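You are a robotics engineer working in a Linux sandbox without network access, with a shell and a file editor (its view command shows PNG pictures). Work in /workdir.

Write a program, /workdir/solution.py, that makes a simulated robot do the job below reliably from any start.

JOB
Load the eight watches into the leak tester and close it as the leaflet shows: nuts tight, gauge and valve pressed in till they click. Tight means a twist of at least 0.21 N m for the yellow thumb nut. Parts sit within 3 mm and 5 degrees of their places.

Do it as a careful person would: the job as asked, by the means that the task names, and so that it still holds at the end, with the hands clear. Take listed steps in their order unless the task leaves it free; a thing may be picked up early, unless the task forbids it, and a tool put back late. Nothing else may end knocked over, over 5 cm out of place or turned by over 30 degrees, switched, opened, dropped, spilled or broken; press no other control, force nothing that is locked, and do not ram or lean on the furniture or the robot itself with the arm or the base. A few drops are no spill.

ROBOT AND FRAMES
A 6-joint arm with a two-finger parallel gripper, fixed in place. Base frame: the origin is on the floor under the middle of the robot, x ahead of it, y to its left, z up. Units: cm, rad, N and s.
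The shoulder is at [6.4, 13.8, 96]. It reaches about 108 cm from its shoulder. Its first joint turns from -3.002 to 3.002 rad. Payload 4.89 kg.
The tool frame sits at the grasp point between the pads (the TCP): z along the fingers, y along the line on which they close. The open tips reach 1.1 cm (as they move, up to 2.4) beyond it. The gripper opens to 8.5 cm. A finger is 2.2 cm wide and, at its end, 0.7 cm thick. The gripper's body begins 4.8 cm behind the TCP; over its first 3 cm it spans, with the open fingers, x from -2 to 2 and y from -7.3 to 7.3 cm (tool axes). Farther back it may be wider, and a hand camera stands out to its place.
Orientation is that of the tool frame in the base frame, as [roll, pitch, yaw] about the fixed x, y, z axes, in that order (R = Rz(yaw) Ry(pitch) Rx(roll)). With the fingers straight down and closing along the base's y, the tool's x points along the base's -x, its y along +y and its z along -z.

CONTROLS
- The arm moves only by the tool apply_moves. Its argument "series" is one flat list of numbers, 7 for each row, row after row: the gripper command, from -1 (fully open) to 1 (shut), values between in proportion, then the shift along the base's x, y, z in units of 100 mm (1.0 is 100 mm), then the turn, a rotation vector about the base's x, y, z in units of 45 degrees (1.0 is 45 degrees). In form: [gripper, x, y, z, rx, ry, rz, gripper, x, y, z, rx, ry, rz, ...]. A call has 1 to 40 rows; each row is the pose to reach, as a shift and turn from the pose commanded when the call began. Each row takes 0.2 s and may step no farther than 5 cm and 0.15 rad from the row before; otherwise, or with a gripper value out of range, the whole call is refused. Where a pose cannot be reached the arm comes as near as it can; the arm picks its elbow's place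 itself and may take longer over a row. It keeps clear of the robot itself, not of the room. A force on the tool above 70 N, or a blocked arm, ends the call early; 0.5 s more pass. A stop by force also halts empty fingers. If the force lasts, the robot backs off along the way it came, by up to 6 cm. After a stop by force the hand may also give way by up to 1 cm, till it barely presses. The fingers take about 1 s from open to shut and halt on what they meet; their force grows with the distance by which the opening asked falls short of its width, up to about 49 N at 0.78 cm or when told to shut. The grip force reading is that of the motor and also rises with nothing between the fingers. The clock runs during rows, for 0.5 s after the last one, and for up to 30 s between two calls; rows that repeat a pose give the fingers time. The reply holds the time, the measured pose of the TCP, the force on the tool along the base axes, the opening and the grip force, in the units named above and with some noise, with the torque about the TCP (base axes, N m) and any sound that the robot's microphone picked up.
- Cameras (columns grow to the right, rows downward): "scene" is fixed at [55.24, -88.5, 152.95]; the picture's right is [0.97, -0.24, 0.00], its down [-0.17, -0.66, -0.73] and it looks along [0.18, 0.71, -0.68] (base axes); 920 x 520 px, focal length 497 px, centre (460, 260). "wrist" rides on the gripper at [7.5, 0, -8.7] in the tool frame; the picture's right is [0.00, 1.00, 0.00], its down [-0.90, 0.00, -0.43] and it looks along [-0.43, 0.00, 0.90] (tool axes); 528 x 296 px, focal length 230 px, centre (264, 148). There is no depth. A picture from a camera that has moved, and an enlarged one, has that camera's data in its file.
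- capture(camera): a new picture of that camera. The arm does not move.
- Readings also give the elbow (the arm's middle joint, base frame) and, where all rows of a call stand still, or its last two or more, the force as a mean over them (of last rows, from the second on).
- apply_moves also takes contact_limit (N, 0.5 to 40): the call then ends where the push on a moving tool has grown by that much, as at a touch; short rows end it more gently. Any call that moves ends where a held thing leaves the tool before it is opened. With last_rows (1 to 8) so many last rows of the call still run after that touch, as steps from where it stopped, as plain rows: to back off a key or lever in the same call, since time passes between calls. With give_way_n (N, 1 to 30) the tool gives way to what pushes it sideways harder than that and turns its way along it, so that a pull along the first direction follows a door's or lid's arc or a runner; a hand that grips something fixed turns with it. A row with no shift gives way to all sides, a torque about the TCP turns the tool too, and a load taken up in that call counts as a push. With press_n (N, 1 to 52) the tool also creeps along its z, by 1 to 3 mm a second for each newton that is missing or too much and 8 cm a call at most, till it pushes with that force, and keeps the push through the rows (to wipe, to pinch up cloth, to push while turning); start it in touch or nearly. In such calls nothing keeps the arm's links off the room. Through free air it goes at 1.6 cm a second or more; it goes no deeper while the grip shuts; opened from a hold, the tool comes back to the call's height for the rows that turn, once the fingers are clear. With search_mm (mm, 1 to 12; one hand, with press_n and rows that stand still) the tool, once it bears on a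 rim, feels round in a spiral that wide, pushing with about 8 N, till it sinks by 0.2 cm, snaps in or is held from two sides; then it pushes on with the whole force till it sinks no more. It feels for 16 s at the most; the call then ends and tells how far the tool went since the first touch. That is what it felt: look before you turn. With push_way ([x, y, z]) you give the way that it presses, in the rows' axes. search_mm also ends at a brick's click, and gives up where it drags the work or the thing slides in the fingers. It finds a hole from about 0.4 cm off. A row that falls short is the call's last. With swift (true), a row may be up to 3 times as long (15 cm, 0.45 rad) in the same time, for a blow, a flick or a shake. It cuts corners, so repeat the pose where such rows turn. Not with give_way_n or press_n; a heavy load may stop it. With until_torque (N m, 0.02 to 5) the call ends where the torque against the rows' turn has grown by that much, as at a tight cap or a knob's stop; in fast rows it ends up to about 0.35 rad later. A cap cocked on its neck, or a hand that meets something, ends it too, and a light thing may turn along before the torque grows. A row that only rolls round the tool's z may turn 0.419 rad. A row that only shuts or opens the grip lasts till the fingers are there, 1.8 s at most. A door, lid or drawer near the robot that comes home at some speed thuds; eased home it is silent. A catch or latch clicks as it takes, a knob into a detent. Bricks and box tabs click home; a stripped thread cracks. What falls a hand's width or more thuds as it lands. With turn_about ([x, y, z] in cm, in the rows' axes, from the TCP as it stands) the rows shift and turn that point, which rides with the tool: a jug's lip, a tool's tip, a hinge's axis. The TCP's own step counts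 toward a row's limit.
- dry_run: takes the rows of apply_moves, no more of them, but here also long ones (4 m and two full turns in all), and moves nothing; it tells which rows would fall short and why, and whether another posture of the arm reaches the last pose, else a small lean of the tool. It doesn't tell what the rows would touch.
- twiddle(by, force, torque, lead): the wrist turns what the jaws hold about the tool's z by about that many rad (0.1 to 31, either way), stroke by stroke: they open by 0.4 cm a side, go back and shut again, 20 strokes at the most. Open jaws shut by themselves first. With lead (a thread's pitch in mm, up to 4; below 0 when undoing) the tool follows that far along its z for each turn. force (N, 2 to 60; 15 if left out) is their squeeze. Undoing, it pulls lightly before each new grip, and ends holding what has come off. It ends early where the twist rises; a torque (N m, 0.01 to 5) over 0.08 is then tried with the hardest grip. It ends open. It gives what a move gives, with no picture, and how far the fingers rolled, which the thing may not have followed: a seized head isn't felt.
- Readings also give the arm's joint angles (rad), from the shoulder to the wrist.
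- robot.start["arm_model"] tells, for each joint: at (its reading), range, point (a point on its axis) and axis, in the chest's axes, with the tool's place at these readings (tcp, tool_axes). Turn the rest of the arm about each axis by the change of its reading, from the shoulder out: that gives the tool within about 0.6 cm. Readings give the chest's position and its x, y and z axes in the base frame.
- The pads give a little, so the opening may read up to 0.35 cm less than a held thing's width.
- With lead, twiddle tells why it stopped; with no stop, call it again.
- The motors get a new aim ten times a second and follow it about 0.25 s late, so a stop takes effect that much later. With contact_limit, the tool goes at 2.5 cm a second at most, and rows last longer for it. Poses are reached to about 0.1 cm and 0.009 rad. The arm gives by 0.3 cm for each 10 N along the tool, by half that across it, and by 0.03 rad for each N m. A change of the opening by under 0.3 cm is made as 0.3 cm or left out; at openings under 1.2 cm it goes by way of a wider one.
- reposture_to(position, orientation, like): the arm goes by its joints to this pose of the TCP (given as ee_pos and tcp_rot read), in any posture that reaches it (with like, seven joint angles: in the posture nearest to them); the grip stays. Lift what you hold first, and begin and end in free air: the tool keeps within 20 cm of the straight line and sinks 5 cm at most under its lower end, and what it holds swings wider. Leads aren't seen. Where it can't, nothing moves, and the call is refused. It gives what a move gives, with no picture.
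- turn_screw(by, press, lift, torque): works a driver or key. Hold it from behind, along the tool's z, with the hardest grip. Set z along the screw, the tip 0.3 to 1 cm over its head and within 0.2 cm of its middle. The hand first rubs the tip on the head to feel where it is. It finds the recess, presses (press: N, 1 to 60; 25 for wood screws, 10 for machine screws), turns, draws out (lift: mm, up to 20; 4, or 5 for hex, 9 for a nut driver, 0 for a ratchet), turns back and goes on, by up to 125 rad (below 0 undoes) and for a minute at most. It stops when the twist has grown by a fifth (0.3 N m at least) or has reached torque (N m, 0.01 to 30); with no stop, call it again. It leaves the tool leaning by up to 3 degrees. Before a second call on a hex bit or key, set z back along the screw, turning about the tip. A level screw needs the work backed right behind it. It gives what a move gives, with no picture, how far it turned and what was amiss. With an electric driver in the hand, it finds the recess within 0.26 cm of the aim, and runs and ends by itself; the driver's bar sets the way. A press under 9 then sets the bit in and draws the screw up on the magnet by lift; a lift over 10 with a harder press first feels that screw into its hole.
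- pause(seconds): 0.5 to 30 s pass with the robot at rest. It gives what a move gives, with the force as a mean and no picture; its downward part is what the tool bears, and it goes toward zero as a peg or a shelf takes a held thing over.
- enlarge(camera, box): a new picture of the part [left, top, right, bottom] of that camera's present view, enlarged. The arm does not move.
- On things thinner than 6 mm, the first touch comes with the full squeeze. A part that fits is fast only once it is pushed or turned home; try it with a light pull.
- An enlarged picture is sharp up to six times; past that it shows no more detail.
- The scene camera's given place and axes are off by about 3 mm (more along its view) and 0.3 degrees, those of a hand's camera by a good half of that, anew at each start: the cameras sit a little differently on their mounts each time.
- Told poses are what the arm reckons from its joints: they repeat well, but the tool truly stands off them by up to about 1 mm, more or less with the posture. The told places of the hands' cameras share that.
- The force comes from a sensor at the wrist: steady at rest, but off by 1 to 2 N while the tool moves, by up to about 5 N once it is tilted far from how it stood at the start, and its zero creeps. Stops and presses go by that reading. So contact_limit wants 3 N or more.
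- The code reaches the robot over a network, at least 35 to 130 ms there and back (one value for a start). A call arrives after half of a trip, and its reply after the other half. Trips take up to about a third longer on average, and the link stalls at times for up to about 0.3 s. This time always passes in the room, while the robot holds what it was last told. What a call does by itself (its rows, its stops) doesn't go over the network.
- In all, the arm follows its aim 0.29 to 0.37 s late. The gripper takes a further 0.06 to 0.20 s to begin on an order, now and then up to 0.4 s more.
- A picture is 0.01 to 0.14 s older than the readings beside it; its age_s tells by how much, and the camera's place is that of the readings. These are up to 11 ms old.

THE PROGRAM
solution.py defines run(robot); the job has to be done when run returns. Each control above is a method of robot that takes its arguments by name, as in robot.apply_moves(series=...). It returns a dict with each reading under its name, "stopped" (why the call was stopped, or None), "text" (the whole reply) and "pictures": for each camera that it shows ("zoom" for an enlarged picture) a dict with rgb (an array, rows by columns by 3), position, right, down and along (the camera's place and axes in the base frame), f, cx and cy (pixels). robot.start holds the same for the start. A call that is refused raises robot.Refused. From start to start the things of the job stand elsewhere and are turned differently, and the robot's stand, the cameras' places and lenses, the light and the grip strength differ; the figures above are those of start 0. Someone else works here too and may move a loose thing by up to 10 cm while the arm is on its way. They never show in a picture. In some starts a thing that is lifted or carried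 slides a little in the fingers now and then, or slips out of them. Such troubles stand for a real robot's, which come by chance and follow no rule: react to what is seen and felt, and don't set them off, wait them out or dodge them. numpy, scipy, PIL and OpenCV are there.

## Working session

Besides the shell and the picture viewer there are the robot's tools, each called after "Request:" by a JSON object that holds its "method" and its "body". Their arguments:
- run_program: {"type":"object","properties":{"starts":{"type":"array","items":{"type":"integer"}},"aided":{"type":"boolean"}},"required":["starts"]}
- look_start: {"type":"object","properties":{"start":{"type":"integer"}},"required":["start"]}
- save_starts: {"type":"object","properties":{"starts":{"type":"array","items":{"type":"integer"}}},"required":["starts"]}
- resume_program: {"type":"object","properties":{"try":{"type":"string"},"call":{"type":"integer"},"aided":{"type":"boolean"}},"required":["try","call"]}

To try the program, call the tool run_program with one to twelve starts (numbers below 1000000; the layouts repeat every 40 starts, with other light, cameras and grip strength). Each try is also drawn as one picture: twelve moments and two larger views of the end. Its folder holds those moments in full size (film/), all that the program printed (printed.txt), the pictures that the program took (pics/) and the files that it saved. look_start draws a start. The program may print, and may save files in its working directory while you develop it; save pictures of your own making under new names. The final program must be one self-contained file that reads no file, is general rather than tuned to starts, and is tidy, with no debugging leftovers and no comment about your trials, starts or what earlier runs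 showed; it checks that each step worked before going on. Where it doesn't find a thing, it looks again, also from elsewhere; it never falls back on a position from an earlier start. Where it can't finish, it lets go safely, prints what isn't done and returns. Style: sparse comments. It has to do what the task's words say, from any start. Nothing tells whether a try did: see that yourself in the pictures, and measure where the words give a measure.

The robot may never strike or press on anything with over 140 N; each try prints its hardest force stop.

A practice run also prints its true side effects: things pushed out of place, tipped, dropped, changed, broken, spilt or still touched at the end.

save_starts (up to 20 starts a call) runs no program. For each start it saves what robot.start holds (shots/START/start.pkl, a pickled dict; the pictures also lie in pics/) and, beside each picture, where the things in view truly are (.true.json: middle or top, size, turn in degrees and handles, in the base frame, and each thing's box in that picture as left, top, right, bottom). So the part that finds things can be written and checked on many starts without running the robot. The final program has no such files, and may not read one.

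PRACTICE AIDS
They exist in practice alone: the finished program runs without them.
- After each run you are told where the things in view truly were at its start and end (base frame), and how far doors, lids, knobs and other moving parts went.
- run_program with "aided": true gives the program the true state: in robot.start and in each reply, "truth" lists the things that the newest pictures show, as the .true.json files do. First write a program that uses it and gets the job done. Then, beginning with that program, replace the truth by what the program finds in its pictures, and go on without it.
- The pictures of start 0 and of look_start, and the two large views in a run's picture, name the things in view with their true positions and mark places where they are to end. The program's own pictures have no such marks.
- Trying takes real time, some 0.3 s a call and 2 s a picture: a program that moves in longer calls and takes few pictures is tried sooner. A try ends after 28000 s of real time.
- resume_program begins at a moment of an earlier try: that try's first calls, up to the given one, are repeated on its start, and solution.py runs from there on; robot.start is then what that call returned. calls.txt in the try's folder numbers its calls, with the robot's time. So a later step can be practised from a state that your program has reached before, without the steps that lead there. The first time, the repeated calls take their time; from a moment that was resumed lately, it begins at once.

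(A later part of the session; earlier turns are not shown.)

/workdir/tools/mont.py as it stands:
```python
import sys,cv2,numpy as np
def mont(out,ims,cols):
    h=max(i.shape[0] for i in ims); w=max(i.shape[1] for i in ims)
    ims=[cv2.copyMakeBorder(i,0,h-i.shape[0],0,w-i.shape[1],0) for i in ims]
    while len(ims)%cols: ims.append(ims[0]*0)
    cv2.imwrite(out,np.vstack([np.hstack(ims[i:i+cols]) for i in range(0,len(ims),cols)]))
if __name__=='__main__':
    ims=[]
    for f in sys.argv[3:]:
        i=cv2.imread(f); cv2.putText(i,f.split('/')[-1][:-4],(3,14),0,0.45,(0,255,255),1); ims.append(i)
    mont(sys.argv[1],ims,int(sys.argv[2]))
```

```bash
cd /workdir && cat src/3_arm.py src/4_bench.py src/5_plan.py
```

```text
class Arm:
    """Straight moves of the tool, with the commanded pose kept track of."""

    def __init__(self, robot):
        self.robot, self.state = robot, robot.start
        model = robot.start["arm_model"]
        point, side = np.array(model["point"]), np.array(model["axis"][1])

        def length(a, b):
            return np.linalg.norm(np.cross(point[b] - point[a], side))

        self.hip = point[0] + robot.start["chest position"]
        self.offset = (point[5] - point[0]) @ side
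        self.span, self.wrist = length(1, 3) + length(3, 4), length(4, 6) * np.sqrt(0.5)
        self.tool = np.linalg.norm(np.array(model["tcp"]) - point[6]) + self.wrist
        self.roll_limit = model["range"][6][1] - 0.06
        self.aim, self.grip = self.pose, -1.0

    @property
    def pose(self):
        return frame(self.state["ee_pos"], Rotation.from_euler("xyz", self.state["tcp_rot"]).as_matrix())

    @property
    def width(self):
        return self.state["grip_width"]

    def solve(self, p, z):
        """Spare reach, and the tool's x axis at zero roll, for a TCP and finger direction."""
        centre = p - self.tool * z - self.hip
        swing = bearing(centre) - np.arcsin(min(1.0, self.offset / np.linalg.norm(centre[:2])))
        link = unit(np.cross(z, heading(swing + PI / 2)))
        joint = centre - self.wrist * link
        reach = np.hypot(joint @ heading(swing), joint[2])
        return min(self.span - reach, reach - 18.0), -link

    def roll(self, T):
        zero = self.solve(T[:3, 3], T[:3, 2])[1]
        return np.arctan2(np.cross(zero, T[:3, 0]) @ T[:3, 2], zero @ T[:3, 0])

    def spare(self, T):
        return self.solve(T[:3, 3], T[:3, 2])[0]

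    def reaches(self, T, margin=0.5):
        return self.spare(T) > margin and abs(self.roll(T)) < self.roll_limit

    def within(self, T, margin=0.8):
        """A pose drawn toward the robot until it is within reach."""
        for _ in range(12):
            lack = margin - self.spare(T)
            if lack > 0.01:
                T = shifted(T, -lack * heading(bearing(T[:3, 3] - self.hip)))
        return T

    def between(self, A, B, t):
        p = A[:3, 3] + t * (B[:3, 3] - A[:3, 3])
        turn, roll = rotvec(B[:3, :3] @ A[:3, :3].T), self.roll(B) - self.roll(A)
        if np.linalg.norm(turn) < 0.5 and abs(roll) < 2.0:
            return frame(p, turned(t * turn) @ A[:3, :3])
        z = unit(A[:3, 2] + t * (B[:3, 2] - A[:3, 2]))
        x = turned(z * (self.roll(A) + t * roll)) @ self.solve(p, z)[1]
        return frame(p, np.column_stack([x, np.cross(z, x), z]))

    def steps(self, A, B, pace):
        turn = max(np.linalg.norm(rotvec(B[:3, :3] @ A[:3, :3].T)), abs(self.roll(B) - self.roll(A)))
        n = int(np.ceil(max(np.linalg.norm(B[:3, 3] - A[:3, 3]) / pace, turn / 0.12, 1)))
        while True:
            poses = [self.between(A, B, (k + 1) / n) for k in range(n)]
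            if all(np.linalg.norm(rotvec(b[:3, :3] @ a[:3, :3].T)) < 0.135 for a, b in zip([A] + poses, poses)):
                return poses
            n += 1 + n // 6

    def send(self, poses, **options):
        start, rows = self.aim, []
        for T in poses:
            turn = rotvec(T[:3, :3] @ start[:3, :3].T)
            rows += [self.grip, *(T[:3, 3] - start[:3, 3]) / 10, *turn / (PI / 4)]
        self.state = self.robot.apply_moves(series=[float(v) for v in rows], **options)
        self.aim = poses[-1]
        log("  move", len(poses), options, np.round(self.aim[:3, 3], 2), self.state["ee_pos"], self.state["force"], self.width, self.state["stopped"] and self.state["stopped"][:70], extra(self.state))  #DBG
        return self.state["stopped"]

    def move(self, *goals, pace=4.0, rest=1, **options):
        """Goes through the goals; returns why the arm stopped early, or None."""
        poses = []
        for goal in goals:
            poses += self.steps(poses[-1] if poses else self.aim, goal, pace)
        poses = [self.within(T, 0.1) for T in poses]
        poses += poses[-1:] * rest
        while poses:
            n, start = 1, self.aim
            while n < min(len(poses), 40) and np.linalg.norm(rotvec(poses[n][:3, :3] @ start[:3, :3].T)) < 2.0:
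                n += 1
            stopped = self.send(poses[:n], **options)
            if stopped:
                self.aim = self.nearest([start] + poses[:n])
                return stopped
            poses = poses[n:]
        return None

    def nearest(self, poses):
        """The point of a path that the tool got to."""
        here, best = self.pose, []
        for A, B in zip(poses, poses[1:]):
            way = B[:3, 3] - A[:3, 3]
            t = np.clip((here[:3, 3] - A[:3, 3]) @ way / (way @ way + 1e-9), 0, 1)
            best.append(self.between(A, B, t))
        T = min(best, key=lambda T: np.linalg.norm(T - here))
        return T if np.linalg.norm(T - here) < 0.3 else here

    def resync(self):
        """In free air the tool stands where it is commanded."""
        here = self.pose
        off = np.linalg.norm(here[:3, 3] - self.aim[:3, 3])
        turn = np.linalg.norm(rotvec(here[:3, :3] @ self.aim[:3, :3].T))
        self.aim = self.between(self.aim, here, 1.0 if off > 0.14 or turn > 0.014 else 0.3)

    def set_grip(self, width):
        self.grip = float(np.clip(1 - (width - 0.05) / 4.23, -1, 1))

    def open(self, width):
        self.set_grip(width)
        self.send([self.aim] * 3)
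COUNTS = {"ring": 1, "disc": 2, "lid": 1, "block": 1, "barrel": 1, "nut": 3, "spacer": 2, "valve": 1, "gauge": 1,
          "watch": 8}
LARGE, SMALL = ("ring", "disc", "lid", "block", "barrel"), ("nut", "spacer", "valve", "gauge", "watch")
CELLS = np.dstack(np.meshgrid(np.arange(-30.0, 130), np.arange(-120.0, 120), [BENCH], indexing="ij"))


def mat_cells(view):
    """The cells of the bench's plane in which a picture shows the green mat."""
    ahead = (CELLS - view.eye) @ view.pose[:3, 2] > 5
    return (view.sample(view.mask("mat"), view.project(CELLS)) > 0.6) & ahead


def largest(mask):
    count, labels, stats, _ = cv2.connectedComponentsWithStats(mask.astype(np.uint8))
    return labels == 1 + stats[1:, cv2.CC_STAT_AREA].argmax() if count > 1 else mask


def overlapping(kind, place, fits):
    body = {"lid": 7.4, "block": 2.0}
    return [fit for fit in fits if np.linalg.norm((fit.middle - place)[:2])
            < 0.75 * sum(body.get(k, SHAPES[k].radius) for k in (kind, fit.kind))]


class Bench:
    """What is known to lie where: the tester with its fitted parts, the loose parts, the leaflet."""

    def __init__(self, base):
        self.base, self.z = base, base[2, 3]
        self.loose, self.fitted, self.fixed = [], [], []
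        self.mat = np.zeros(CELLS.shape[:2], bool)
        self.leaflet = np.zeros((0, 3))
        self.leaflet_foot, self.last_seen = None, {}

    def add_mat(self, view):
        self.mat |= cv2.morphologyEx(mat_cells(view).astype(np.uint8), cv2.MORPH_OPEN, np.ones((3, 3))) > 0
        self.outline = cv2.convexHull(CELLS[largest(self.mat)][:, :2].astype(np.float32))

    def inland(self, place):
        """How far a place lies inside the mat's border."""
        return cv2.pointPolygonTest(self.outline, (float(place[0]), float(place[1])), True)

    def find_leaflet(self, view):
        """Takes the lower edge of the large bare patch behind the tester for the leaflet's foot."""
        local = np.dstack(np.meshgrid(np.arange(12.5, 42, 0.5), np.arange(-32, 32, 0.5), [0.0], indexing="ij"))
        white = view.sample(view.mask("white") * view.uncovered(self.tester), view.project(carry(self.base, local)))
        patch = largest(cv2.morphologyEx((white > 0.5).astype(np.uint8), cv2.MORPH_OPEN, np.ones((2, 2))) > 0)
        hull = cv2.convexHull(local[patch][:, :2].astype(np.float32)) if patch.sum() > 150 else np.zeros((0, 1, 2))
        corners = cv2.approxPolyDP(hull, 1.0, True)[:, 0] if len(hull) else []
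        sides = [(a, b) for a, b in zip(corners, np.roll(corners, -1, 0)) if a[1] - b[1] > max(18, 2 * abs(a[0] - b[0]))]
        if sides:
            a, b = (np.append(p, 0.0) for p in max(sides, key=lambda side: side[0][1] - side[1][1]))
            along = unit(b - a)
            self.leaflet_foot = carry(self.base, [a - 2 * along, b + 2 * along])
            slope = self.base[:3, :3] @ np.cross(UP, along) * 0.45 + UP
            foot = np.linspace(*self.leaflet_foot, 45)
            self.leaflet = np.vstack([foot + slope * h for h in np.arange(0.0, 30.0)])
            log("leaflet", a, b)  #DBG

    def behind_leaflet(self, place):
        if self.leaflet_foot is None:
            return False
        a, b = self.leaflet_foot
        return np.cross(b - a, place - a)[2] > 0 and -0.15 < (place - a) @ (b - a) / ((b - a) @ (b - a)) < 1.15

    @property
    def tester(self):
        return [("base", self.base)] + self.fitted

    def things(self, but=None):
        return self.tester + self.fixed + [(fit.kind, fit.pose) for fit in self.loose if fit is not but]

    def all_of(self, kind):
        return sorted((fit for fit in self.loose if fit.kind == kind), key=lambda fit: -fit.rank)

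    def obstacles(self, near, things, reach=25.0):
        points = np.vstack([carry(T, SHAPES[kind].cloud) for kind, T in things] + [self.leaflet])
        return points[np.linalg.norm(points[:, :2] - near[:2], axis=1) < reach]

    def free_spots(self, part, hip):
        """Clear places on the mat that are easy to reach, the ones nearest to a part first."""
        taken = ~self.mat
        cells = np.round(self.obstacles(hip, self.things(part), 150.0)[:, :2] - CELLS[0, 0, :2]).astype(int)
        taken[tuple(np.clip(cells, 0, np.array(taken.shape) - 1).T)] = True
        space = cv2.distanceTransform((~taken).astype(np.uint8), cv2.DIST_L2, 5)[::2, ::2] - SHAPES[part.kind].radius
        spots, away = CELLS[::2, ::2] * [1, 1, 0] + UP * self.z, np.linalg.norm(CELLS[::2, ::2, :2] - hip[:2], axis=2)
        cost = np.linalg.norm(spots - part.middle, axis=2) - 6 * np.minimum(space, 5.0)
        good = (space > 2.0) & (away > 50) & (away < 86)
        return spots[good][np.argsort(cost[good])]

    def near(self, fit):
        """The things that may hide part of a loose one."""
        return [(kind, T) for kind, T in self.tester + [(other.kind, other.pose) for other in self.sure if other is not fit]
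                if apart(T, fit.pose) < SHAPES[kind].radius + 12]

    @property
    def sure(self):
        return [fit for fit in self.loose if fit.rank > 0.9]

    def shown(self, view, fit, load):
        """The share of a part that a picture has in view."""
        probes = fit.middle + 0.9 * min(SHAPES[fit.kind].radius, 7.4) * heading(np.arange(12) * PI / 6)
        return view.sees(probes, self.near(fit) + load).mean()

    def possible(self, place):
        on_tester = abs(carry(inverse(self.base), place)[:2]).max() < 11.0
        return self.inland(place) > 0.5 and not self.behind_leaflet(place) and not on_tester

    def update(self, view, load=()):
        """Checks the known parts that a picture shows and adds the ones that are new."""
        load = list(load)
        for fit in list(self.loose):
            if self.shown(view, fit, load) > 0.8:
                again = settle([view], fit.kind, fit.pose, self.near(fit) + load)
                if again.merit < 0.35:
                    self.forget(fit)
                elif view.scale(fit.middle) > 0.9 * fit.scale:
                    fit.pose, fit.scale = again.pose, view.scale(fit.middle)
        for kinds in (LARGE, SMALL):
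            sure, found = self.sure, []
            unknown = view.uncovered(self.tester + self.fixed + load + [(fit.kind, fit.pose) for fit in sure])
            for kind in (kind for kind in kinds if self.wanted(kind, load)):
                for place, cue in seeds(view, kind, self.z, unknown):
                    if self.possible(place) and not overlapping(kind, place, sure):
                        fit = match(view, kind, place, self.z, others=self.tester + load)
                        fit.rank, fit.scale = fit.merit + 0.3 * cue, view.scale(place)
                        if self.possible(fit.middle) and self.shown(view, fit, load) > 0.6:
                            found.append(fit)
            for fit in sorted(found, key=lambda fit: -fit.rank):
                rivals = overlapping(fit.kind, fit.middle, self.loose)
                if fit.rank > max([0.8 if kinds is LARGE else 0.62] + [rival.rank + 0.02 for rival in rivals]):
                    self.loose = [other for other in self.loose if other not in rivals] + [fit]
        self.loose = [fit for kind in COUNTS for k, fit in enumerate(self.all_of(kind))
                      if k < self.wanted(kind, load) or fit.rank > 0.9]

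    def forget(self, fit):
        log("forget", fit)  #DBG
        self.loose.remove(fit)
        self.last_seen[fit.kind] = fit.middle

    def examine(self, fit, view):
        """Settles from a close picture whether a doubtful part is there, and how it lies."""
        near = self.near(fit)
        again, afresh = settle([view], fit.kind, fit.pose, near), match(view, fit.kind, fit.middle, self.z, others=near)
        best = afresh if afresh.merit > again.merit + 0.05 else again
        log("examine", again, afresh)  #DBG
        keep("examine", [view], fit.kind, best.pose)  #DBG
        if best.merit < 0.55:
            self.forget(fit)
        else:
            fit.pose, fit.rank, fit.scale = best.pose, max(fit.rank, best.merit + 0.3), view.scale(fit.middle)

    def neighbours(self, fit):
        """The loose parts that may be in the way of the hand, nearest first."""
        gaps = [(apart(other.pose, fit.pose) - SHAPES[other.kind].radius, other) for other in self.loose
                if other is not fit and other.kind != "block"]
        return [other for gap, other in sorted(gaps, key=lambda pair: pair[0]) if gap < 8.0]

    def wanted(self, kind, load=()):
        """How many parts of a kind must lie about."""
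        return COUNTS[kind] - sum(other == kind for other, _ in self.fitted + list(load))
# Width between the pads, height of the fingertips over the foot, distance from the axis, number of headings.
HOLDS = {"ring": (0.94, 0.08, 7.28, 24), "barrel": (0.61, 5.3, 7.145, 24), "disc": (2.4, 0.85, 0, 4),
         "watch": (3.9, 0.52, 0, 2), "spacer": (2.4, 0.25, 0, 12), "lid": (3.0, 1.5, 0, 12),
         "nut": (2.9, 0.55, 0, 14), "gauge": (4.4, 2.0, 0, 12), "valve": (2.0, 2.2, 0, 12)}
LEANS = (0.0, 0.15, 0.3, 0.45, 0.6, 0.75, 0.9)


class Grip:
    """A way to hold a part: the tool's pose in the part's frame, the part's width, and a cost."""

    def __init__(self, tool, width, cost):
        self.tool, self.width, self.cost = tool, width, cost


def pinch(spot, yaw, lean, width):
    """The tool with the lowest corner of its pads at the height of a spot and the pads over it."""
    R = pointing(yaw, lean)
    tip = spot + heading(yaw) * 1.1 * np.cos(lean) * np.clip(lean / 0.8, -1, 1) + UP * 1.1 * abs(np.sin(lean))
    return frame(tip - R[:, 2] * tip_reach(width), R)


def lying_grips(kind, pose, final):
    """Grips on a valve or gauge that lies on its side."""
    found, stem = [], bearing(-pose[:3, 2])
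    spots = ((3.1, 2.0), (1.45, 1.6), (3.9, 2.0), (-0.2, 0.9)) if kind == "valve" else ((2.8, 4.4), (3.2, 4.4))
    for rank, (along, width) in enumerate(spots[:1] if final else spots):
        middle = carry(pose, UP * along)
        for lean in np.arange(-0.6, 0.9, 0.1):
            rest = abs(tilt_of(pose) - lean)
            depth = 0.5 + 0.11 * along if kind == "valve" else 0.9 + 0.6 * abs(np.sin(lean)) - 0.3 * rank
            for side in (1, -1) if rest < 0.87 or not final else ():
                tool = pinch(middle - UP * depth, stem + (side < 0) * PI, side * lean, width)
                cost = 0.5 * abs(lean) + (1.2 * rest if final else 0.3 * rank) + 0.1 * (side * lean > 0)
                found.append(Grip(inverse(pose) @ tool, width, cost))
    if kind == "valve" and not final:
        for yaw, aside, lean in product((stem + PI / 2, stem - PI / 2), (0.0, 0.8, -0.8), (0.0, 0.4, -0.4)):
            tool = pinch(carry(pose, UP * 1.9) + heading(yaw) * aside - UP * 0.7, yaw, lean, 3.8)
            found.append(Grip(inverse(pose) @ tool, 3.8, 1.2 + 0.3 * abs(aside) + abs(lean)))
    return found


def standing_grips(kind, final):
    width, low, radius, count = HOLDS[kind]
    if not final and kind in ("watch", "disc"):
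        count *= 2
    if not final and kind in ("watch", "spacer", "nut"):
        low = 0.15
    leans = LEANS if not final else LEANS[:5] if kind in ("lid", "gauge", "valve") else LEANS[:1]
    found = []
    for lean, k, offset in product({side * lean for lean in leans for side in (1, -1)}, range(count), {radius, -radius}):
        yaw, across = k * 2 * PI / count, 3.3 if kind == "watch" and count == 4 and k % 2 else width
        tool = pinch(heading(yaw + PI / 2) * offset + UP * low, yaw, lean, across)
        found.append(Grip(tool, across, 2 * abs(lean) + 0.1 * (lean < 0) + 0.2 * (across != width)))
    return found


def grips(kind, pose, final):
    """The ways to take a part, cheapest first; by the final ones it can be fitted."""
    found = lying_grips(kind, pose, final) if tilt_of(pose) > 0.4 else standing_grips(kind, final)
    return sorted(found, key=lambda grip: grip.cost)


def at_rest(kind, pose, spot, turn):
    """A part's pose when it is set down with its middle on a spot and turned."""
    if tilt_of(pose) > 0.4 and kind in LYING:
        return lying(kind, spot, bearing(pose[:3, 2]) + turn) @ frame(yaw=np.arctan2(pose[2, 1], -pose[2, 0]))
    return frame(spot, yaw=yaw_of(pose) + turn)


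def distance_to_hand(T, width, points):
    if not len(points):
        return 9.0
    local, boxes = carry(inverse(T), points)[:, None], hand_boxes(width)
    outside = np.maximum(np.maximum(boxes[:, 0] - local, local - boxes[:, 1]), 0)
    return np.sqrt((outside ** 2).sum(2).min())


def hand_corners(width):
    return np.vstack([box_corners(box) for box in hand_boxes(width)])


def room(T, width, gap, points, floor):
    """The clearance of the hand coming down to a pose with a gap on either side of a part."""
    corners = carry(T, hand_corners(width))
    tips, rest = corners[:8, 2].min(), corners[16:32, 2].min()
    rest = min(rest, corners[48:, 2].min())
    points = points[points[:, 2] > min(tips, rest - 1.0) - 0.02]
    clear = [distance_to_hand(shifted(T, UP * h), width + 2 * gap, points) for h in (0, 2.5, 6)]
    return min(*clear, distance_to_hand(T, width, points), rest - floor - 0.5, 1.5)


class Plan:
    """How a part is taken (with a gap at each finger) and where it is put."""

    def __init__(self, part, grip, gap, goal, cost, final):
        self.part, self.grip, self.gap, self.goal, self.cost, self.final = part, grip, gap, goal, cost, final


class Planner:
    """Chooses grips that the arm reaches and that keep the hand clear of all else."""

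    def __init__(self, arm, bench):
        self.arm, self.bench = arm, bench

    def pick_cost(self, pose, grip, points):
        """The cost of a pick and the gap to leave at each finger."""
        T = pose @ grip.tool
        if self.arm.reaches(T, 1.0) and self.arm.reaches(shifted(T, UP * 4), 0.6):
            for gap in (0.8, 0.45, 0.25):
                clear = room(T, grip.width, gap, points, self.bench.z)
                if clear > min(0.3, 0.6 * gap):
                    return 0.3 / clear + (0.8 - gap) + self.roll_cost(T), gap
        return np.inf, 0.0

    def roll_cost(self, T):
        roll = abs(self.arm.roll(T))
        return 0.04 * roll + max(0.0, roll - 2.7)

    def best_goal(self, kind, grip, goals, others=()):
        """The cheapest of a part's allowed poses for a grip, with its cost."""
        best = np.inf, None
        for goal in goals:
            T = (shifted(goal, UP * (BOSS_TOP - PLATE_TOP)) if kind == "ring" else goal) @ grip.tool
            cost = self.roll_cost(T) + 0.2 * max(0.0, 3.0 - self.arm.spare(T))
            if cost + 0.2 < best[0] and self.arm.reaches(T, -3.0 if kind == "nut" else 1.0):
                points = self.bench.obstacles(goal[:3, 3], others)
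                points = points[np.linalg.norm(points[:, :2] - goal[:2, 3], axis=1) > 0.8]
                clear = room(T, grip.width, 0.3, points, self.bench.z)
                if clear > 0.25 and cost + 0.3 / clear < best[0]:
                    best = cost + 0.3 / clear, goal
        return best

    def direct(self, part, goals, pose=None):
        """The best plan that takes a part straight to one of its goals."""
        pose, best = part.pose if pose is None else pose, None
        points = self.bench.obstacles(pose[:3, 3], self.bench.things(part))
        for grip in grips(part.kind, pose, True):
            if best and grip.cost + 0.4 >= best.cost:
                break
            cost, gap = self.pick_cost(pose, grip, points)
            if cost + grip.cost + 0.2 < (best.cost if best else np.inf):
                more, goal = self.best_goal(part.kind, grip, goals, self.bench.things(part))
                if cost + grip.cost + more < (best.cost if best else np.inf):
                    best = Plan(part, grip, gap, goal, cost + grip.cost + more, True)
        return best

    def free_poses(self, part, grip):
        """Resting poses on clear spots of the mat at which a grip can be let go, nearest first."""
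        for spot in self.bench.free_spots(part, self.arm.hip)[:25]:
            for turn in np.array([0, 1, -1, 2, -2, 3, -3, 4, -4, 5, -5, 6]) * PI / 6:
                pose = at_rest(part.kind, part.pose, spot, turn)
                if self.arm.reaches(pose @ grip.tool, 3.0) and self.clear_for(Fit(part.kind, pose), grip, part):
                    yield pose

    def clear_for(self, part, grip, but=None):
        """Whether a part and the hand that sets it down have room."""
        points = self.bench.obstacles(part.middle, self.bench.things(but))
        gaps = np.linalg.norm((points - part.middle)[:, :2], axis=1)
        return (gaps > SHAPES[part.kind].radius + 1.0).all() and room(part.pose @ grip.tool, grip.width, 0.8, points, self.bench.z) > 0.8

    def leaned(self, goal, grip):
        """A goal at the edge of the arm's reach, tipped just enough for the hand to get there."""
        axis = heading(bearing(goal[:3, 3] - self.arm.hip) - PI / 2)
        for lean in np.arange(0.0, 0.15, 0.005):
            T = about(goal[:3, 3], axis * lean) @ goal
            if self.arm.spare(shifted(T, UP * 1.5) @ grip.tool) > 0.4:
                break
        return T

    def indirect(self, part, goals):
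        """A plan that lays a part down where it can be taken afresh for one of its goals."""
        points = self.bench.obstacles(part.middle, self.bench.things(part))
        choices = [(*self.pick_cost(part.pose, grip, points), grip) for grip in grips(part.kind, part.pose, False)]
        for cost, gap, grip in sorted(choices, key=lambda choice: choice[0] + choice[2].cost)[:4]:
            if np.isfinite(cost):
                for pose in islice(self.free_poses(part, grip), 30):
                    if not goals or self.direct(part, goals, pose):
                        return Plan(part, grip, gap, pose, cost + grip.cost, False)
        return None
```

```bash
cd /workdir && cat src/6_hand.py src/7_job.py src/9_debug.py
```

```text
CRUISE = 13.3


class Load:
    """A held part: its pose in the tool frame and how it looked when it was taken."""

    def __init__(self, kind, pose, width, bias, support):
        self.kind, self.pose, self.width, self.bias, self.support = kind, pose, width, bias, support

    @property
    def grip(self):
        return Grip(inverse(self.pose), self.width, 0.0)


class Hand:
    """The gripper with its camera: looks, travels, takes, presses and lets go."""

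    def __init__(self, robot):
        self.robot, self.arm = robot, Arm(robot)
        self.optics = View(robot.start["pictures"]["wrist"])
        self.lens = inverse(self.arm.pose) @ self.optics.given
        self.mount, self.gain = np.eye(4), 1.0
        self.bench, self.held = None, None

    def look(self, point=None, span=0.0):
        """A picture, enlarged so that it shows a span on all sides of a point."""
        if point is None:
            picture = self.robot.capture(camera="wrist")["pictures"]["wrist"]
        else:
            q, size = carry(inverse(self.arm.pose @ self.lens @ self.mount), point), self.optics.size
            half = np.clip(span * self.optics.f / q[2] / size[1], 1 / 12, 0.49) * size
            middle = np.clip(q[:2] / q[2] * self.optics.f + self.optics.centre, half, size - half)
            box = [float(v) for v in (*(middle - half), *(middle + half))]
            picture = self.robot.enlarge(camera="wrist", box=box)["pictures"]["zoom"]
        return View(picture, self.mount, self.gain, self.arm.pose, self.arm.width)

    def views_of(self, kind, T, held=False):
        """Close pictures of a part. A held part rides with the camera, so they are tied to the tool."""
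        shape = SHAPES[kind]
        views = [self.look(carry(T, UP * shape.height / 2), shape.radius + 1.3)]
        for spot in carry(T, STUDS + UP * 1.4) if kind == "lid" else carry(T, [UP * 1.7]) if kind == "disc" else []:
            if views[0].sees(spot[None], [(kind, T)])[0]:
                views.append(self.look(spot, 2.2))
        for view in views if held else []:
            view.given = self.arm.pose @ self.lens
            view.remount(self.mount)
        return views

    def facing(self, point, distance, yaw, lean=0.0):
        """A tool pose from which the camera has a point in clear view."""
        for more in np.arange(0.0, 0.7, 0.1):
            R = turned(heading(bearing(point - self.arm.hip) - PI / 2) * more) @ pointing(yaw, lean)
            T = frame(point - R @ (self.lens[:3, 3] + distance * unit([-0.24, 0, 0.97])), R)
            if self.arm.spare(T) > 1.0:
                break
        return self.arm.within(T, 1.0)

    def face(self, point, distance, yaw, lean=0.0):
        for farther in (0, 8, 16, 24):
            T = self.raised(self.facing(point, distance + farther, yaw, lean))
            if self.leaflet_gap([T]) > 5.0:
                break
        self.travel(self.arm.within(T))

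    @property
    def load(self):
        """The held part where it is now."""
        return [(self.held.kind, self.arm.pose @ self.held.pose)] if self.held else []

    def body(self):
        """Points of the hand and its load, in the tool frame."""
        points = [hand_corners(self.arm.width), hand_corners(1.0)[:8]]
        if self.held:
            points.append(carry(self.held.pose, SHAPES[self.held.kind].hull))
        return np.vstack(points)

    def raised(self, T):
        lack = self.bench.z + CRUISE - carry(T, self.body())[:, 2].min()
        return shifted(T, UP * max(lack, 0.0))

    def leaflet_gap(self, poses):
        if not len(self.bench.leaflet):
            return np.inf
        body = self.body()
        return cKDTree(self.bench.leaflet).query(np.vstack([carry(T, body) for T in poses]))[0].min()

    def go(self, *goals, **options):
        stopped = self.arm.move(*goals, **options)
        if self.held and (self.arm.width < max(self.held.width - 0.6, 0.2) or "left" in (stopped or "")):
            raise Slipped
        return stopped

    def travel(self, goal):
        """Goes up, across above everything on the bench, and down to a goal."""
        arm = self.arm
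        start, end = self.raised(arm.aim), self.raised(goal)
        for pull in (0.0, 6.0, 12.0, 20.0):
            ends = [shifted(T, -pull * heading(bearing(T[:3, 3] - arm.hip))) for T in (start, end)]
            way = [arm.within(self.raised(T), 0.5) for T in [ends[0]] + arm.steps(*ends, 3.8)]
            if self.leaflet_gap(way) > min(3.0, self.leaflet_gap([start, end]) - 0.1):
                break
        first, last = (shifted(T, UP * min(4.0, high[2, 3] - T[2, 3])) for T, high in ((arm.aim, start), (goal, end)))
        path = [arm.aim, first, arm.within(start, 0.5), *way, arm.within(end, 0.5), last, goal]
        path = [b for a, b in zip(path, path[1:]) if np.linalg.norm(a - b) > 0.01]
        if path and self.go(*path, rest=2):
            raise Setback("the arm was stopped on its way")
        arm.resync()

    def withdraw(self):
        self.travel(self.arm.within(self.raised(self.arm.aim), 0.5))

    def close_on(self, part, grip):
        """Shuts the fingers and measures how the part sits between them; False if it is not there."""
        self.arm.open(0.0)
        log("closed", self.arm.width, self.arm.state["grasp_force"])  #DBG
        if not max(grip.width - 0.5, 0.2) < self.arm.width < grip.width + 0.3:
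            return False
        tool, near = self.arm.pose, self.bench.near(part)
        views = self.views_of(part.kind, part.pose, True)
        fit = max((settle(views, part.kind, part.pose, near, reach) for reach in (0.1, 0.3)), key=lambda fit: fit.support)
        free = refine(views, part.kind, fit.pose, LOOSE, others=near, reach=0.08)
        log("gripped", fit, "free", show(inverse(fit.pose) @ free.pose), "in tool", show(inverse(tool) @ fit.pose @ grip.tool))  #DBG
        keep("grip", views, part.kind, fit.pose)  #DBG
        self.held = Load(part.kind, inverse(tool) @ fit.pose, self.arm.width, inverse(free.pose) @ fit.pose, fit.support)
        if part.kind == "watch" and crown_side(views[0], fit.pose) < 0:
            self.held.pose, self.held.bias = self.held.pose @ HALF_TURN, HALF_TURN @ self.held.bias @ HALF_TURN
        self.bench.loose.remove(part)
        return True

    def has_slid(self):
        """Measures the load again and tells whether it has moved in the fingers."""
        held, tool = self.held, self.arm.pose
        was, axes = tool @ held.pose, tool[:3, :3]
        views = self.views_of(held.kind, was, True)
        fits = [refine(views, held.kind, was, LOOSE, reach=reach) for reach in (0.08, 0.3)]
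        if max(fit.support for fit in fits) < 0.9 * held.support:
            pads = carry(tool, UP * (tip_reach(held.width) - 0.5))
            swings = [about(pads, axes[:, 1] * angle) @ was for angle in np.arange(-8, 9) * 0.06]
            for T in scan(views[0], held.kind, swings, grid(1.2, 17, axes[:, 0], axes[:, 2]), 0.15, keep=4):
                fits.append(refine(views, held.kind, T, LOOSE, reach=0.2))
        best, same = max(fits, key=lambda fit: fit.support), judge(views, held.kind, was)
        now = best.pose @ held.bias
        slid = best.support > same.support + 0.04 and displacement(held.kind, was, now) > 0.1
        log("in hand", best, "same %.2f of %.2f" % (same.support, held.support), "change", show(inverse(was) @ now), "SLID" if slid else "")  #DBG
        keep("hand", views, held.kind, was)  #DBG
        if slid:
            held.pose = inverse(tool) @ now
        return slid

    def holding_at(self, goal, height=0.0):
        """The tool pose that has the load at a height over its goal."""
        return shifted(goal, UP * height) @ inverse(self.held.pose)

    def height_over(self, goal):
        return self.load[0][1][2, 3] - goal[2, 3]

    def lower(self, goal, start, force=6.0):
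        """Brings the load down onto its goal till it touches; returns the height that is left."""
        self.go(self.holding_at(goal, start))
        self.arm.resync()
        self.go(self.holding_at(goal, -0.6), pace=0.4, contact_limit=force, rest=0)
        log("lowered", show(inverse(goal) @ self.load[0][1]), self.arm.state["force"])  #DBG
        return self.height_over(goal)

    def press(self, force, rows=8, **options):
        """Pushes the load straight down, then eases off; returns what the robot told of it."""
        told = ""
        for push, rest, more in ((force, rows, options), (2.0, 5, {})):
            self.go(self.arm.aim, rest=rest, press_n=push, push_way=[0.0, 0.0, -1.0], **more)
            self.arm.aim = self.arm.pose
            told += self.arm.state["text"]
        return told

    def let_go(self, gap=0.3):
        width, self.held = self.held.width, None
        self.arm.open(width + 0.2 + 2 * gap)
LID_SEAT, THREAD_START, NUT_SEAT = 8.6, 10.66, 9.9
PITCH, TIGHT = 1.25, 0.32
# The height at which a part has arrived when it touches, if not nearly none.
ARRIVED = {"ring": 1.25, "valve": 0.8, "gauge": 0.6, "lid": 0.17, "watch": 0.2}


class Seat:
    """A kind of part, the poses in which it may end, and the height at which it meets its guide."""

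    def __init__(self, kind, goals, entry):
        self.kind, self.goals, self.entry = kind, goals, entry


class Job:
    def __init__(self, robot):
        self.robot, self.hand = robot, Hand(robot)
        self.arm, self.bench, self.planner = self.hand.arm, None, None
        self.done = []

    def find_tester(self):
        hand, scene = self.hand, View(self.robot.start["pictures"]["scene"])
        mat = largest(mat_cells(scene))
        centre = np.median(CELLS[mat], axis=0) if mat.sum() > 500 else np.array([80.0, 0.0, BENCH])
        ahead = bearing(centre - self.arm.hip)
        for inward, aside in ((12, 0), (4, 25), (4, -25), (22, 0), (12, 50), (12, -50)):
            point = centre - inward * heading(ahead) + aside * heading(ahead + PI / 2)
            self.arm.move(hand.facing(point, 52, bearing(point - self.arm.hip), 0.1))
            view = hand.look()
            fits = [match(view, "base", place, BENCH, 2.0) for place, _ in seeds(view, "base", BENCH, view.uncovered([]))]
            best = max((fit for fit in fits if fit.seen > 200), key=lambda fit: fit.support, default=None)
            log("base", best)  #DBG
            if best and best.support > 0.6:
                plate = carry(best.pose, heading(np.arange(24) * PI / 12) * 8 + UP * PLATE_TOP)
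                grey = np.median(view.sample(view.rgb, view.project(plate)), axis=0)
                hand.gain, hand.bench = grey.mean() / grey, Bench(best.pose)
                self.bench, self.planner = hand.bench, Planner(self.arm, hand.bench)
                self.bench.add_mat(scene)
                return
        raise Trouble("the tester was not found")

    def survey(self):
        """Finds the leaflet, gauges the hand's camera on the tester, and maps the loose parts."""
        hand, bench, yaw = self.hand, self.bench, yaw_of(self.bench.base)
        for ahead in (14, 24):
            if bench.leaflet_foot is None:
                hand.face(carry(bench.base, (ahead, 0, 0)), 56, yaw, 0.15)
                view = hand.look()
                bench.add_mat(view)
                bench.find_leaflet(view)
        views = []
        for turn, lean in ((-1.5, 0.0), (-0.8, 0.5), (0.0, 0.0), (0.8, 0.5), (1.5, 0.0), (2.4, -0.45)):
            hand.face(carry(bench.base, UP * 2), 27, yaw + turn, lean)
            views.append(hand.look())
        hand.mount, bench.base = calibrate(views, bench.base)
        bench.z = bench.base[2, 3]
        keep("calib", views, "base", bench.base)  #DBG
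        for spot in ((-13, 36), (8, 36), (8, -3), (-13, -3), (-13, -43), (8, -43)):
            self.scout(carry(bench.base, (*spot, 0)), 48, yaw)
        log("map", show(bench.base), *["\n   %s r%.2f" % (fit, fit.rank) for fit in sorted(bench.loose, key=lambda f: f.kind)])  #DBG

    def scout(self, point, distance, yaw):
        self.hand.face(point, distance, yaw, 0.05)
        view = self.hand.look(point, 0.32 * distance)
        self.bench.add_mat(view)
        self.bench.update(view)
        keep("scout", [view], "base", self.bench.base)  #DBG

    def search(self, kind):
        """Looks over the mat from nearer by and from several sides till one more such part is known."""
        bench, known = self.bench, len(self.bench.all_of(kind))
        log("SEARCH", kind)  #DBG
        for turn, start in ((0.0, 0.0), (1.5, 9.0), (-1.5, 4.0)):
            spots = carry(bench.base, [(x + start, y + 2 * start, 0) for x in range(-36, 37, 18) for y in range(-96, 97, 24)])
            spots = [p for p in spots if bench.inland(p) > -2 and not bench.behind_leaflet(p) and np.linalg.norm((p - self.arm.hip)[:2]) < 112]
            for spot in sorted(spots, key=lambda p: np.linalg.norm(p - bench.last_seen.get(kind, bench.base[:3, 3]))):
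                self.scout(spot, 36, yaw_of(bench.base) + turn)
                if len(bench.all_of(kind)) > known:
                    return True
        return False

    def choose(self, seat):
        """The next pick toward filling a seat: straight in, by way of a free spot, or to make room."""
        bench, planner = self.bench, self.planner
        while True:
            parts = bench.all_of(seat.kind)
            plans = [plan for plan in (planner.direct(part, seat.goals) for part in parts) if plan]
            if plans:
                return min(plans, key=lambda plan: plan.cost - 2 * plan.part.rank)
            moves = [(part, seat.goals) for part in parts]
            moves += [(other, None) for part in parts for other in bench.neighbours(part)]
            plan = next(filter(None, (planner.indirect(*move) for move in moves)), None)
            if plan:
                return plan
            if len(parts) >= bench.wanted(seat.kind) or not self.search(seat.kind):
                raise Trouble("no %s could be found or reached" % seat.kind)

    def take(self, plan):
        """Picks a part up; returns False if things are not as planned."""
        hand, arm, bench, part, grip = self.hand, self.arm, self.bench, plan.part, plan.grip
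        planned = part.pose
        hand.travel(arm.within(hand.raised(part.pose @ grip.tool)))
        arm.open(grip.width + 2 * plan.gap)
        view = hand.look()
        keep("wide", [view], part.kind, part.pose)  #DBG
        bench.add_mat(view)
        bench.update(view)
        if part in bench.loose and (part.rank < 1.0 or part.kind in ("valve", "gauge")):
            bench.examine(part, hand.look(part.middle, SHAPES[part.kind].radius + 2.5))
        if part not in bench.loose or displacement(part.kind, planned, part.pose) > 1.0:
            log("not as planned", part, part in bench.loose)  #DBG
            return False
        points = bench.obstacles(part.middle, bench.things(part))
        if room(part.pose @ grip.tool, grip.width, plan.gap, points, bench.z) < 0.1:
            return False
        if hand.go(shifted(part.pose @ grip.tool, UP * 3.5), contact_limit=6.0):
            return False
        views = hand.views_of(part.kind, part.pose)
        fit = settle(views, part.kind, part.pose, bench.near(part))
        log("close", fit, "planned", show(planned))  #DBG
        keep("close", views, part.kind, fit.pose)  #DBG
        if fit.merit < 0.4:
            bench.forget(part)
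            return False
        part.pose = fit.pose
        pick = part.pose @ grip.tool
        hand.go(shifted(pick, UP * 3.0), rest=0)
        if hand.go(pick, pace=0.5, contact_limit=5.0):
            if arm.pose[2, 3] > pick[2, 3] + 0.25:
                return False
            hand.go(shifted(arm.aim, UP * 0.12))
        if not hand.close_on(part, grip):
            arm.open(grip.width + 2 * plan.gap)
            return False
        if part.kind == "ring" and not bench.fixed and part.pose[2, 3] > bench.z + 0.6:
            bench.fixed.append(("stand", frame([*part.pose[:2, 3], bench.z])))
        return True

    def lay_down(self, goal=None):
        """Sets the load on a free spot of the mat."""
        hand, bench, kind = self.hand, self.bench, self.hand.held.kind
        for _ in range(4):
            if goal is None:
                goal = next(self.planner.free_poses(Fit(*hand.load[0]), hand.held.grip), None)
            if goal is None:
                break
            hand.travel(self.arm.within(hand.raised(hand.holding_at(goal))))
            bench.update(hand.look(), hand.load)
            part = Fit(kind, goal, rank=1.2)
            if self.planner.clear_for(part, hand.held.grip):
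                hand.travel(hand.holding_at(goal, 2.5))
                hand.has_slid()
                if hand.lower(goal, 2.0, 4.0) < 0.4:
                    hand.let_go(0.5)
                    bench.loose.append(part)
                    hand.withdraw()
                    return
                bench.fixed.append(("block", goal))
            goal = None
        raise Trouble("there was no room to set the %s down" % kind)

    def install(self, seat):
        """Gets a part into a seat, starting afresh whenever something goes amiss."""
        hand = self.hand
        for _ in range(12):
            try:
                if hand.held:
                    self.lay_down()
                plan = self.choose(seat)
                log("\nplan", plan.part, "final" if plan.final else "RELAY", "tool", show(plan.part.pose @ plan.grip.tool), "cost %.2f" % plan.cost, plan.gap, "goal", show(plan.goal))  #DBG
                if not self.take(plan):
                    continue
                if not plan.final:
                    self.lay_down(plan.goal)
                    continue
                goal = self.insert(seat)
                if goal is not None and self.confirm(seat.kind, goal):
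                    return goal
            except Slipped:
                self.recover()
            except Setback as setback:
                log("SETBACK", setback)  #DBG
        raise Trouble("the %s could not be fitted" % seat.kind)

    def recover(self):
        """Looks for a part that has slipped out of the fingers."""
        hand, (kind, T) = self.hand, self.hand.load[0]
        log("SLIPPED", kind, show(T), self.arm.state["text"])  #DBG
        hand.held, self.bench.last_seen[kind] = None, T[:3, 3]
        hand.withdraw()
        self.arm.open(8.5)
        self.scout(np.array([*T[:2, 3], self.bench.z]), 36, bearing(T[:3, 3] - self.arm.hip))

    def insert(self, seat):
        """Brings the load into its seat and lets go; returns its pose there, or None if it is still held."""
        hand, kind = self.hand, seat.kind
        for attempt in range(5):
            goal = self.planner.best_goal(kind, hand.held.grip, seat.goals, self.bench.things())[1]
            if goal is None:
                return None
            aimed = self.planner.leaned(goal, hand.held.grip)
            hand.travel(hand.holding_at(aimed, seat.entry + 0.8))
            if hand.has_slid():
                continue
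            arrived = ARRIVED.get(kind, 0.25)
            left = hand.lower(aimed, seat.entry + 0.4)
            if left > arrived and (attempt or kind == "lid"):
                told = hand.press(10.0, search_mm=3.0)
                left = hand.height_over(aimed)
                log("FELT", left, show(inverse(aimed) @ hand.load[0][1]))  #DBG
            if left <= arrived and self.fasten(kind, aimed):
                if hand.held:
                    hand.let_go()
                hand.withdraw()
                return goal
            log("STUCK", kind, left)  #DBG
            hand.go(hand.holding_at(aimed, seat.entry + 0.8), pace=1.0)
        return None

    def fasten(self, kind, goal):
        """What a part needs once it touches its seat."""
        hand = self.hand
        if kind == "barrel":
            for _ in range(5):
                if apart(hand.load[0][1], goal) > 0.045:
                    hand.lower(goal, 0.4)
        if kind == "nut":
            hand.held = None
            self.turn_nut(33.0, 0.06)
        if kind in ("valve", "gauge"):
            return any("snap" in hand.press(force, 15) for force in (30.0, 52.0, 52.0))
        return True

    def turn_nut(self, angle, torque):
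        """Screws the nut between the fingers down; tells whether the torque was reached."""
        if FAST: self.arm.open(3.9); return True  #DBG
        reached = False
        while angle > 0.5 and not reached:
            state = self.robot.twiddle(by=min(angle, 17.0), force=15.0, torque=torque, lead=PITCH)
            log("twiddle", state["ee_pos"], state["fingers rolled"], state["stopped"], extra(state))  #DBG
            self.arm.state = state
            self.arm.aim = self.arm.pose
            reached = "twist" in (state["stopped"] or "")
            angle -= max(abs(state["fingers rolled"]), 3.0)
            if state["stopped"]:
                break
        self.arm.open(3.9)
        return reached

    def confirm(self, kind, goal):
        """Checks in a picture that a part sits in its place."""
        hand, bench = self.hand, self.bench
        seated = shifted(goal, UP * (NUT_SEAT + 0.1 - THREAD_START)) if kind == "nut" else goal
        if FAST: seated = goal  #DBG
        views = hand.views_of(kind, seated)
        fit = placed(views, kind, seated, bench.tester)
        log("placed", fit, show(inverse(seated) @ fit.pose))  #DBG
        keep("placed", views, kind, seated)  #DBG
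        bench.fitted.append((kind, settle(views, kind, goal, bench.tester, 0.1).pose if kind == "disc" else seated))
        return True

    def around(self, z, count, spot=(0, 0)):
        """The poses at a spot of the tester, turned in equal steps."""
        return [self.bench.base @ frame((spot[0], spot[1], z), yaw=k * 2 * PI / count) for k in range(count)]

    def fit_part(self, kind, z, top, count=24, spot=(0, 0)):
        return self.install(Seat(kind, self.around(z, count, spot), top - z))

    def load_watches(self):
        disc = [T for kind, T in self.bench.fitted if kind == "disc"][-1]
        pockets = [disc @ frame(heading(a) * POCKET + UP * DISC_PLATE, yaw=a) for a in np.arange(4) * PI / 2]
        while pockets:
            goal = self.install(Seat("watch", pockets, 0.5))
            pockets = [pocket for pocket in pockets if pocket is not goal]

    def fit_nuts(self):
        """Runs all nuts down before any is tightened, so that the lid stays level."""
        for stud in STUDS:
            self.fit_part("nut", THREAD_START, STUD_TOP, 14, stud)
        for stud in STUDS[::-1]:
            grip = grips("nut", np.eye(4), True)[0]
            goal = self.planner.best_goal("nut", grip, self.around(NUT_SEAT + 0.1, 14, stud), [("base", self.bench.base)])[1]
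            pick = self.planner.leaned(goal, grip) @ grip.tool
            self.hand.travel(shifted(pick, UP * 2.8))
            if FAST: continue  #DBG
            self.hand.go(pick, pace=0.5, contact_limit=5.0)
            if not self.turn_nut(34.0, TIGHT):
                raise Trouble("a nut did not get tight")
            self.hand.withdraw()

    def steps(self):
        return [("ring", lambda: self.fit_part("ring", PLATE_TOP, BOSS_TOP + 0.2)),
                ("lower disc", lambda: self.fit_part("disc", BOSS_TOP, POST_TOP, 4)),
                ("lower watches", self.load_watches),
                ("lower spacer", lambda: self.fit_part("spacer", 4.4, POST_TOP)),
                ("upper disc", lambda: self.fit_part("disc", 5.6, POST_TOP, 4)),
                ("upper watches", self.load_watches),
                ("upper spacer", lambda: self.fit_part("spacer", 7.2, POST_TOP)),
                ("barrel", lambda: self.fit_part("barrel", 2.1, STUD_TOP)),
                ("lid", lambda: self.fit_part("lid", LID_SEAT, STUD_TOP - 0.4, 3)),
                ("nuts", self.fit_nuts),
                ("valve", lambda: self.fit_part("valve", PORT[2] - 1.0, PORT[2], 24, PORT)),
                ("gauge", lambda: self.fit_part("gauge", LID_SEAT + 2.5, LID_SEAT + 3.5))]

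    def finish(self):
        """Sets down whatever is still held and takes the hand clear."""
        if self.bench:
            if self.hand.held:
                self.lay_down()
            self.hand.withdraw()
            self.hand.go(self.arm.within(shifted(self.arm.aim, UP * 10)))


def run(robot):
    robot = Counted(robot)  #DBG
    job = Job(robot)
    job = resumed(robot) or job  #DBG
    try:
        if not job.bench:  #DBG
            job.find_tester()
            job.survey()
        for name, step in job.steps()[len(job.done):]:
            checkpoint(job, name)  #DBG
            step()
            job.done.append(name)
    except Trouble as trouble:
        print("Stopped: %s. Not done: %s." % (trouble, ", ".join(name for name, _ in job.steps() if name not in job.done)))
    job.finish()
import pickle, time
LOG = []
FAST = False


def log(*a):
    if not LOG:
        LOG.append(open("log.txt", "w"))
    print(*a, file=LOG[0], flush=True)


def extra(state):
    known = ("time", "ee_pos", "tcp_rot", "force", "mean force", "moment", "grip_width", "grasp_force", "joint", "elbow", "chest", "stopped")
    return " | ".join(l[:200] for l in state["text"].split("\n") if not l.startswith(known))


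def show(T):
    return "[%.2f %.2f %.2f y%.1f t%.1f]" % (*T[:3, 3], np.degrees(yaw_of(T)), np.degrees(tilt_of(T)))


KEPT = [0]


def keep(tag, views, *data):
    KEPT[0] += 1
    slim = [dict(rgb=np.clip(v.rgb, 0, 255).astype(np.uint8), f=v.f, cx=v.centre[0], cy=v.centre[1], position=v.eye, right=v.pose[:3, 0], down=v.pose[:3, 1], along=v.pose[:3, 2], tool=v.tool, width=2 * v.hand[0, 0, 1]) for v in views]
    pickle.dump((slim, *data), open("k%03d_%s_%s.pkl" % (KEPT[0], tag, data[0]), "wb"))


def unkeep(path):
    slim, *data = pickle.load(open(path, "rb"))
    return [[View(p, tool=p["tool"], width=p["width"]) for p in slim], *data]


class Counted:
    def __init__(self, robot):
        self.inner, self.start, self.calls = robot, robot.start, 0
        self.Refused = robot.Refused

    def __getattr__(self, name):
        def call(**k):
            self.calls += 1
            r = getattr(self.inner, name)(**k)
            if r.get("truth"):
                self.truth = r["truth"]
            return r
        return call


def checkpoint(job, name):
    hand, bench = job.hand, job.bench
    state = dict(calls=job.robot.calls, done=job.done, lens=hand.lens, mount=hand.mount, gain=hand.gain, aim=job.arm.aim, grip=job.arm.grip, start=START[0],
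                 bench={k: v for k, v in vars(bench).items() if k != "loose"}, loose=[vars(f) for f in bench.loose])
    pickle.dump(state, open("c%03d.pkl" % job.robot.calls, "wb"))
    log("\n=====", name, "call", job.robot.calls, "time", job.arm.state["time"], "cpu %.0f" % time.process_time())


START = [None]


def resumed(robot):
    if not RESUME:
        START[0] = {k: v for k, v in robot.start.items()}
        return None
    state = pickle.load(open(RESUME, "rb"))
    now, robot.start, robot.calls = robot.start, state["start"], state["calls"]
    START[0] = state["start"]
    job = Job(robot)
    job.done, hand = state["done"], job.hand
    hand.lens, hand.mount, hand.gain, job.arm.aim, job.arm.grip = (state[k] for k in ("lens", "mount", "gain", "aim", "grip"))
    if "ee_pos" in now:
        job.arm.state = now
    hand.bench = job.bench = Bench(state["bench"]["base"])
    vars(job.bench).update(state["bench"])
    for d in state["loose"]:
        job.bench.loose.append(Fit(d["kind"], d["pose"]))
        vars(job.bench.loose[-1]).update(d)
    job.planner = Planner(job.arm, job.bench)
    return job
```

View /workdir/start0/pics/000_scene.png

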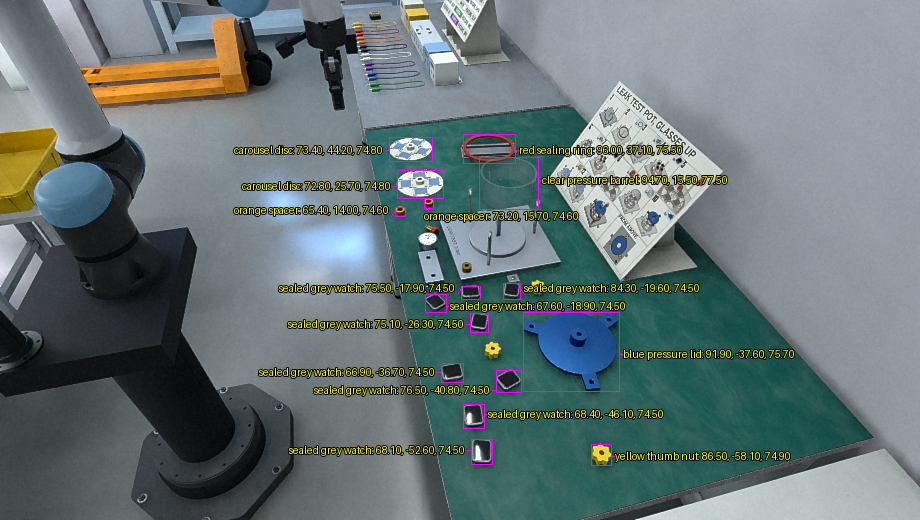

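```bash
cd /workdir && ls runs/011_start0 | head -120 | tr '\n' ' '; cat tools/kv.py tools/off.py; ls tmp
```

```text
c028.pkl c045.pkl c066.pkl c135.pkl c152.pkl c173.pkl c257.pkl c274.pkl c291.pkl c316.pkl c336.pkl c356.pkl c390.pkl calls.txt film film.png k001_calib_base.pkl k002_close_ring.pkl k003_grip_ring.pkl k004_hand_ring.pkl k005_placed_ring.pkl k006_close_disc.pkl k007_grip_disc.pkl k008_hand_disc.pkl k009_placed_disc.pkl k010_close_watch.pkl k011_grip_watch.pkl k012_hand_watch.pkl k013_placed_watch.pkl k014_close_watch.pkl k015_grip_watch.pkl k016_hand_watch.pkl k017_placed_watch.pkl k018_close_watch.pkl k019_grip_watch.pkl k020_hand_watch.pkl k021_placed_watch.pkl k022_close_watch.pkl k023_grip_watch.pkl k024_hand_watch.pkl k025_placed_watch.pkl k026_close_spacer.pkl k027_grip_spacer.pkl k028_hand_spacer.pkl k029_placed_spacer.pkl k030_close_disc.pkl k031_grip_disc.pkl k032_hand_disc.pkl k033_placed_disc.pkl k034_close_watch.pkl k035_grip_watch.pkl k036_hand_watch.pkl k037_placed_watch.pkl k038_close_watch.pkl k039_grip_watch.pkl k040_hand_watch.pkl k041_placed_watch.pkl k042_close_watch.pkl k043_grip_watch.pkl k044_hand_watch.pkl k045_placed_watch.pkl k046_close_watch.pkl k047_grip_watch.pkl k048_hand_watch.pkl k049_close_watch.pkl k050_grip_watch.pkl k051_hand_watch.pkl k052_placed_watch.pkl k053_close_spacer.pkl k054_grip_spacer.pkl k055_hand_spacer.pkl k056_placed_spacer.pkl k057_close_barrel.pkl k058_grip_barrel.pkl k059_hand_barrel.pkl k060_placed_barrel.pkl k061_close_lid.pkl k062_grip_lid.pkl k063_hand_lid.pkl k064_placed_lid.pkl k065_close_nut.pkl k066_grip_nut.pkl k067_hand_nut.pkl k068_placed_nut.pkl k069_close_nut.pkl k070_grip_nut.pkl k071_hand_nut.pkl k072_placed_nut.pkl k073_close_nut.pkl k074_grip_nut.pkl k075_hand_nut.pkl k076_close_nut.pkl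 k077_grip_nut.pkl k078_hand_nut.pkl k079_placed_nut.pkl log.txt pics printed.txt solution.py # python3 tools/kv.py out cols [-e] files : montage of kept views (with -e: model edges drawn)
import sys; sys.path[:0]=['/workdir/tmp','/workdir/tools']
from lib import *
from mont import mont
ims=[]
for f in [a for a in sys.argv[3:] if a[0]!='-']:
    views,kind,T,*_=unkeep(f)
    for v in views[:1] if '-1' in sys.argv else views:
        im=np.ascontiguousarray(np.clip(v.rgb,0,255).astype(np.uint8)[...,::-1])
        if '-e' in sys.argv:
            for u in v.edges(kind,T)[1]: cv2.circle(im,(int(u[0]),int(u[1])),1,(255,0,255),-1)
        cv2.putText(im,f.split('/')[-1][:-4],(3,14),0,0.45,(0,255,255),1); ims.append(im)
mont(sys.argv[1],ims,int(sys.argv[2]))
import sys; sys.path[:0]=['/workdir/tmp','/workdir/tools']
import lib
from lib import *
class Fake:
    start={}; calls=0
def load(path):
    lib.RESUME=path
    return resumed(Fake())
a.png
b.png
c.png
collect.py
exp1.py
lay0.png
lay1.png
lib.py
log.txt
m.png
m2.png
qb.pkl
```

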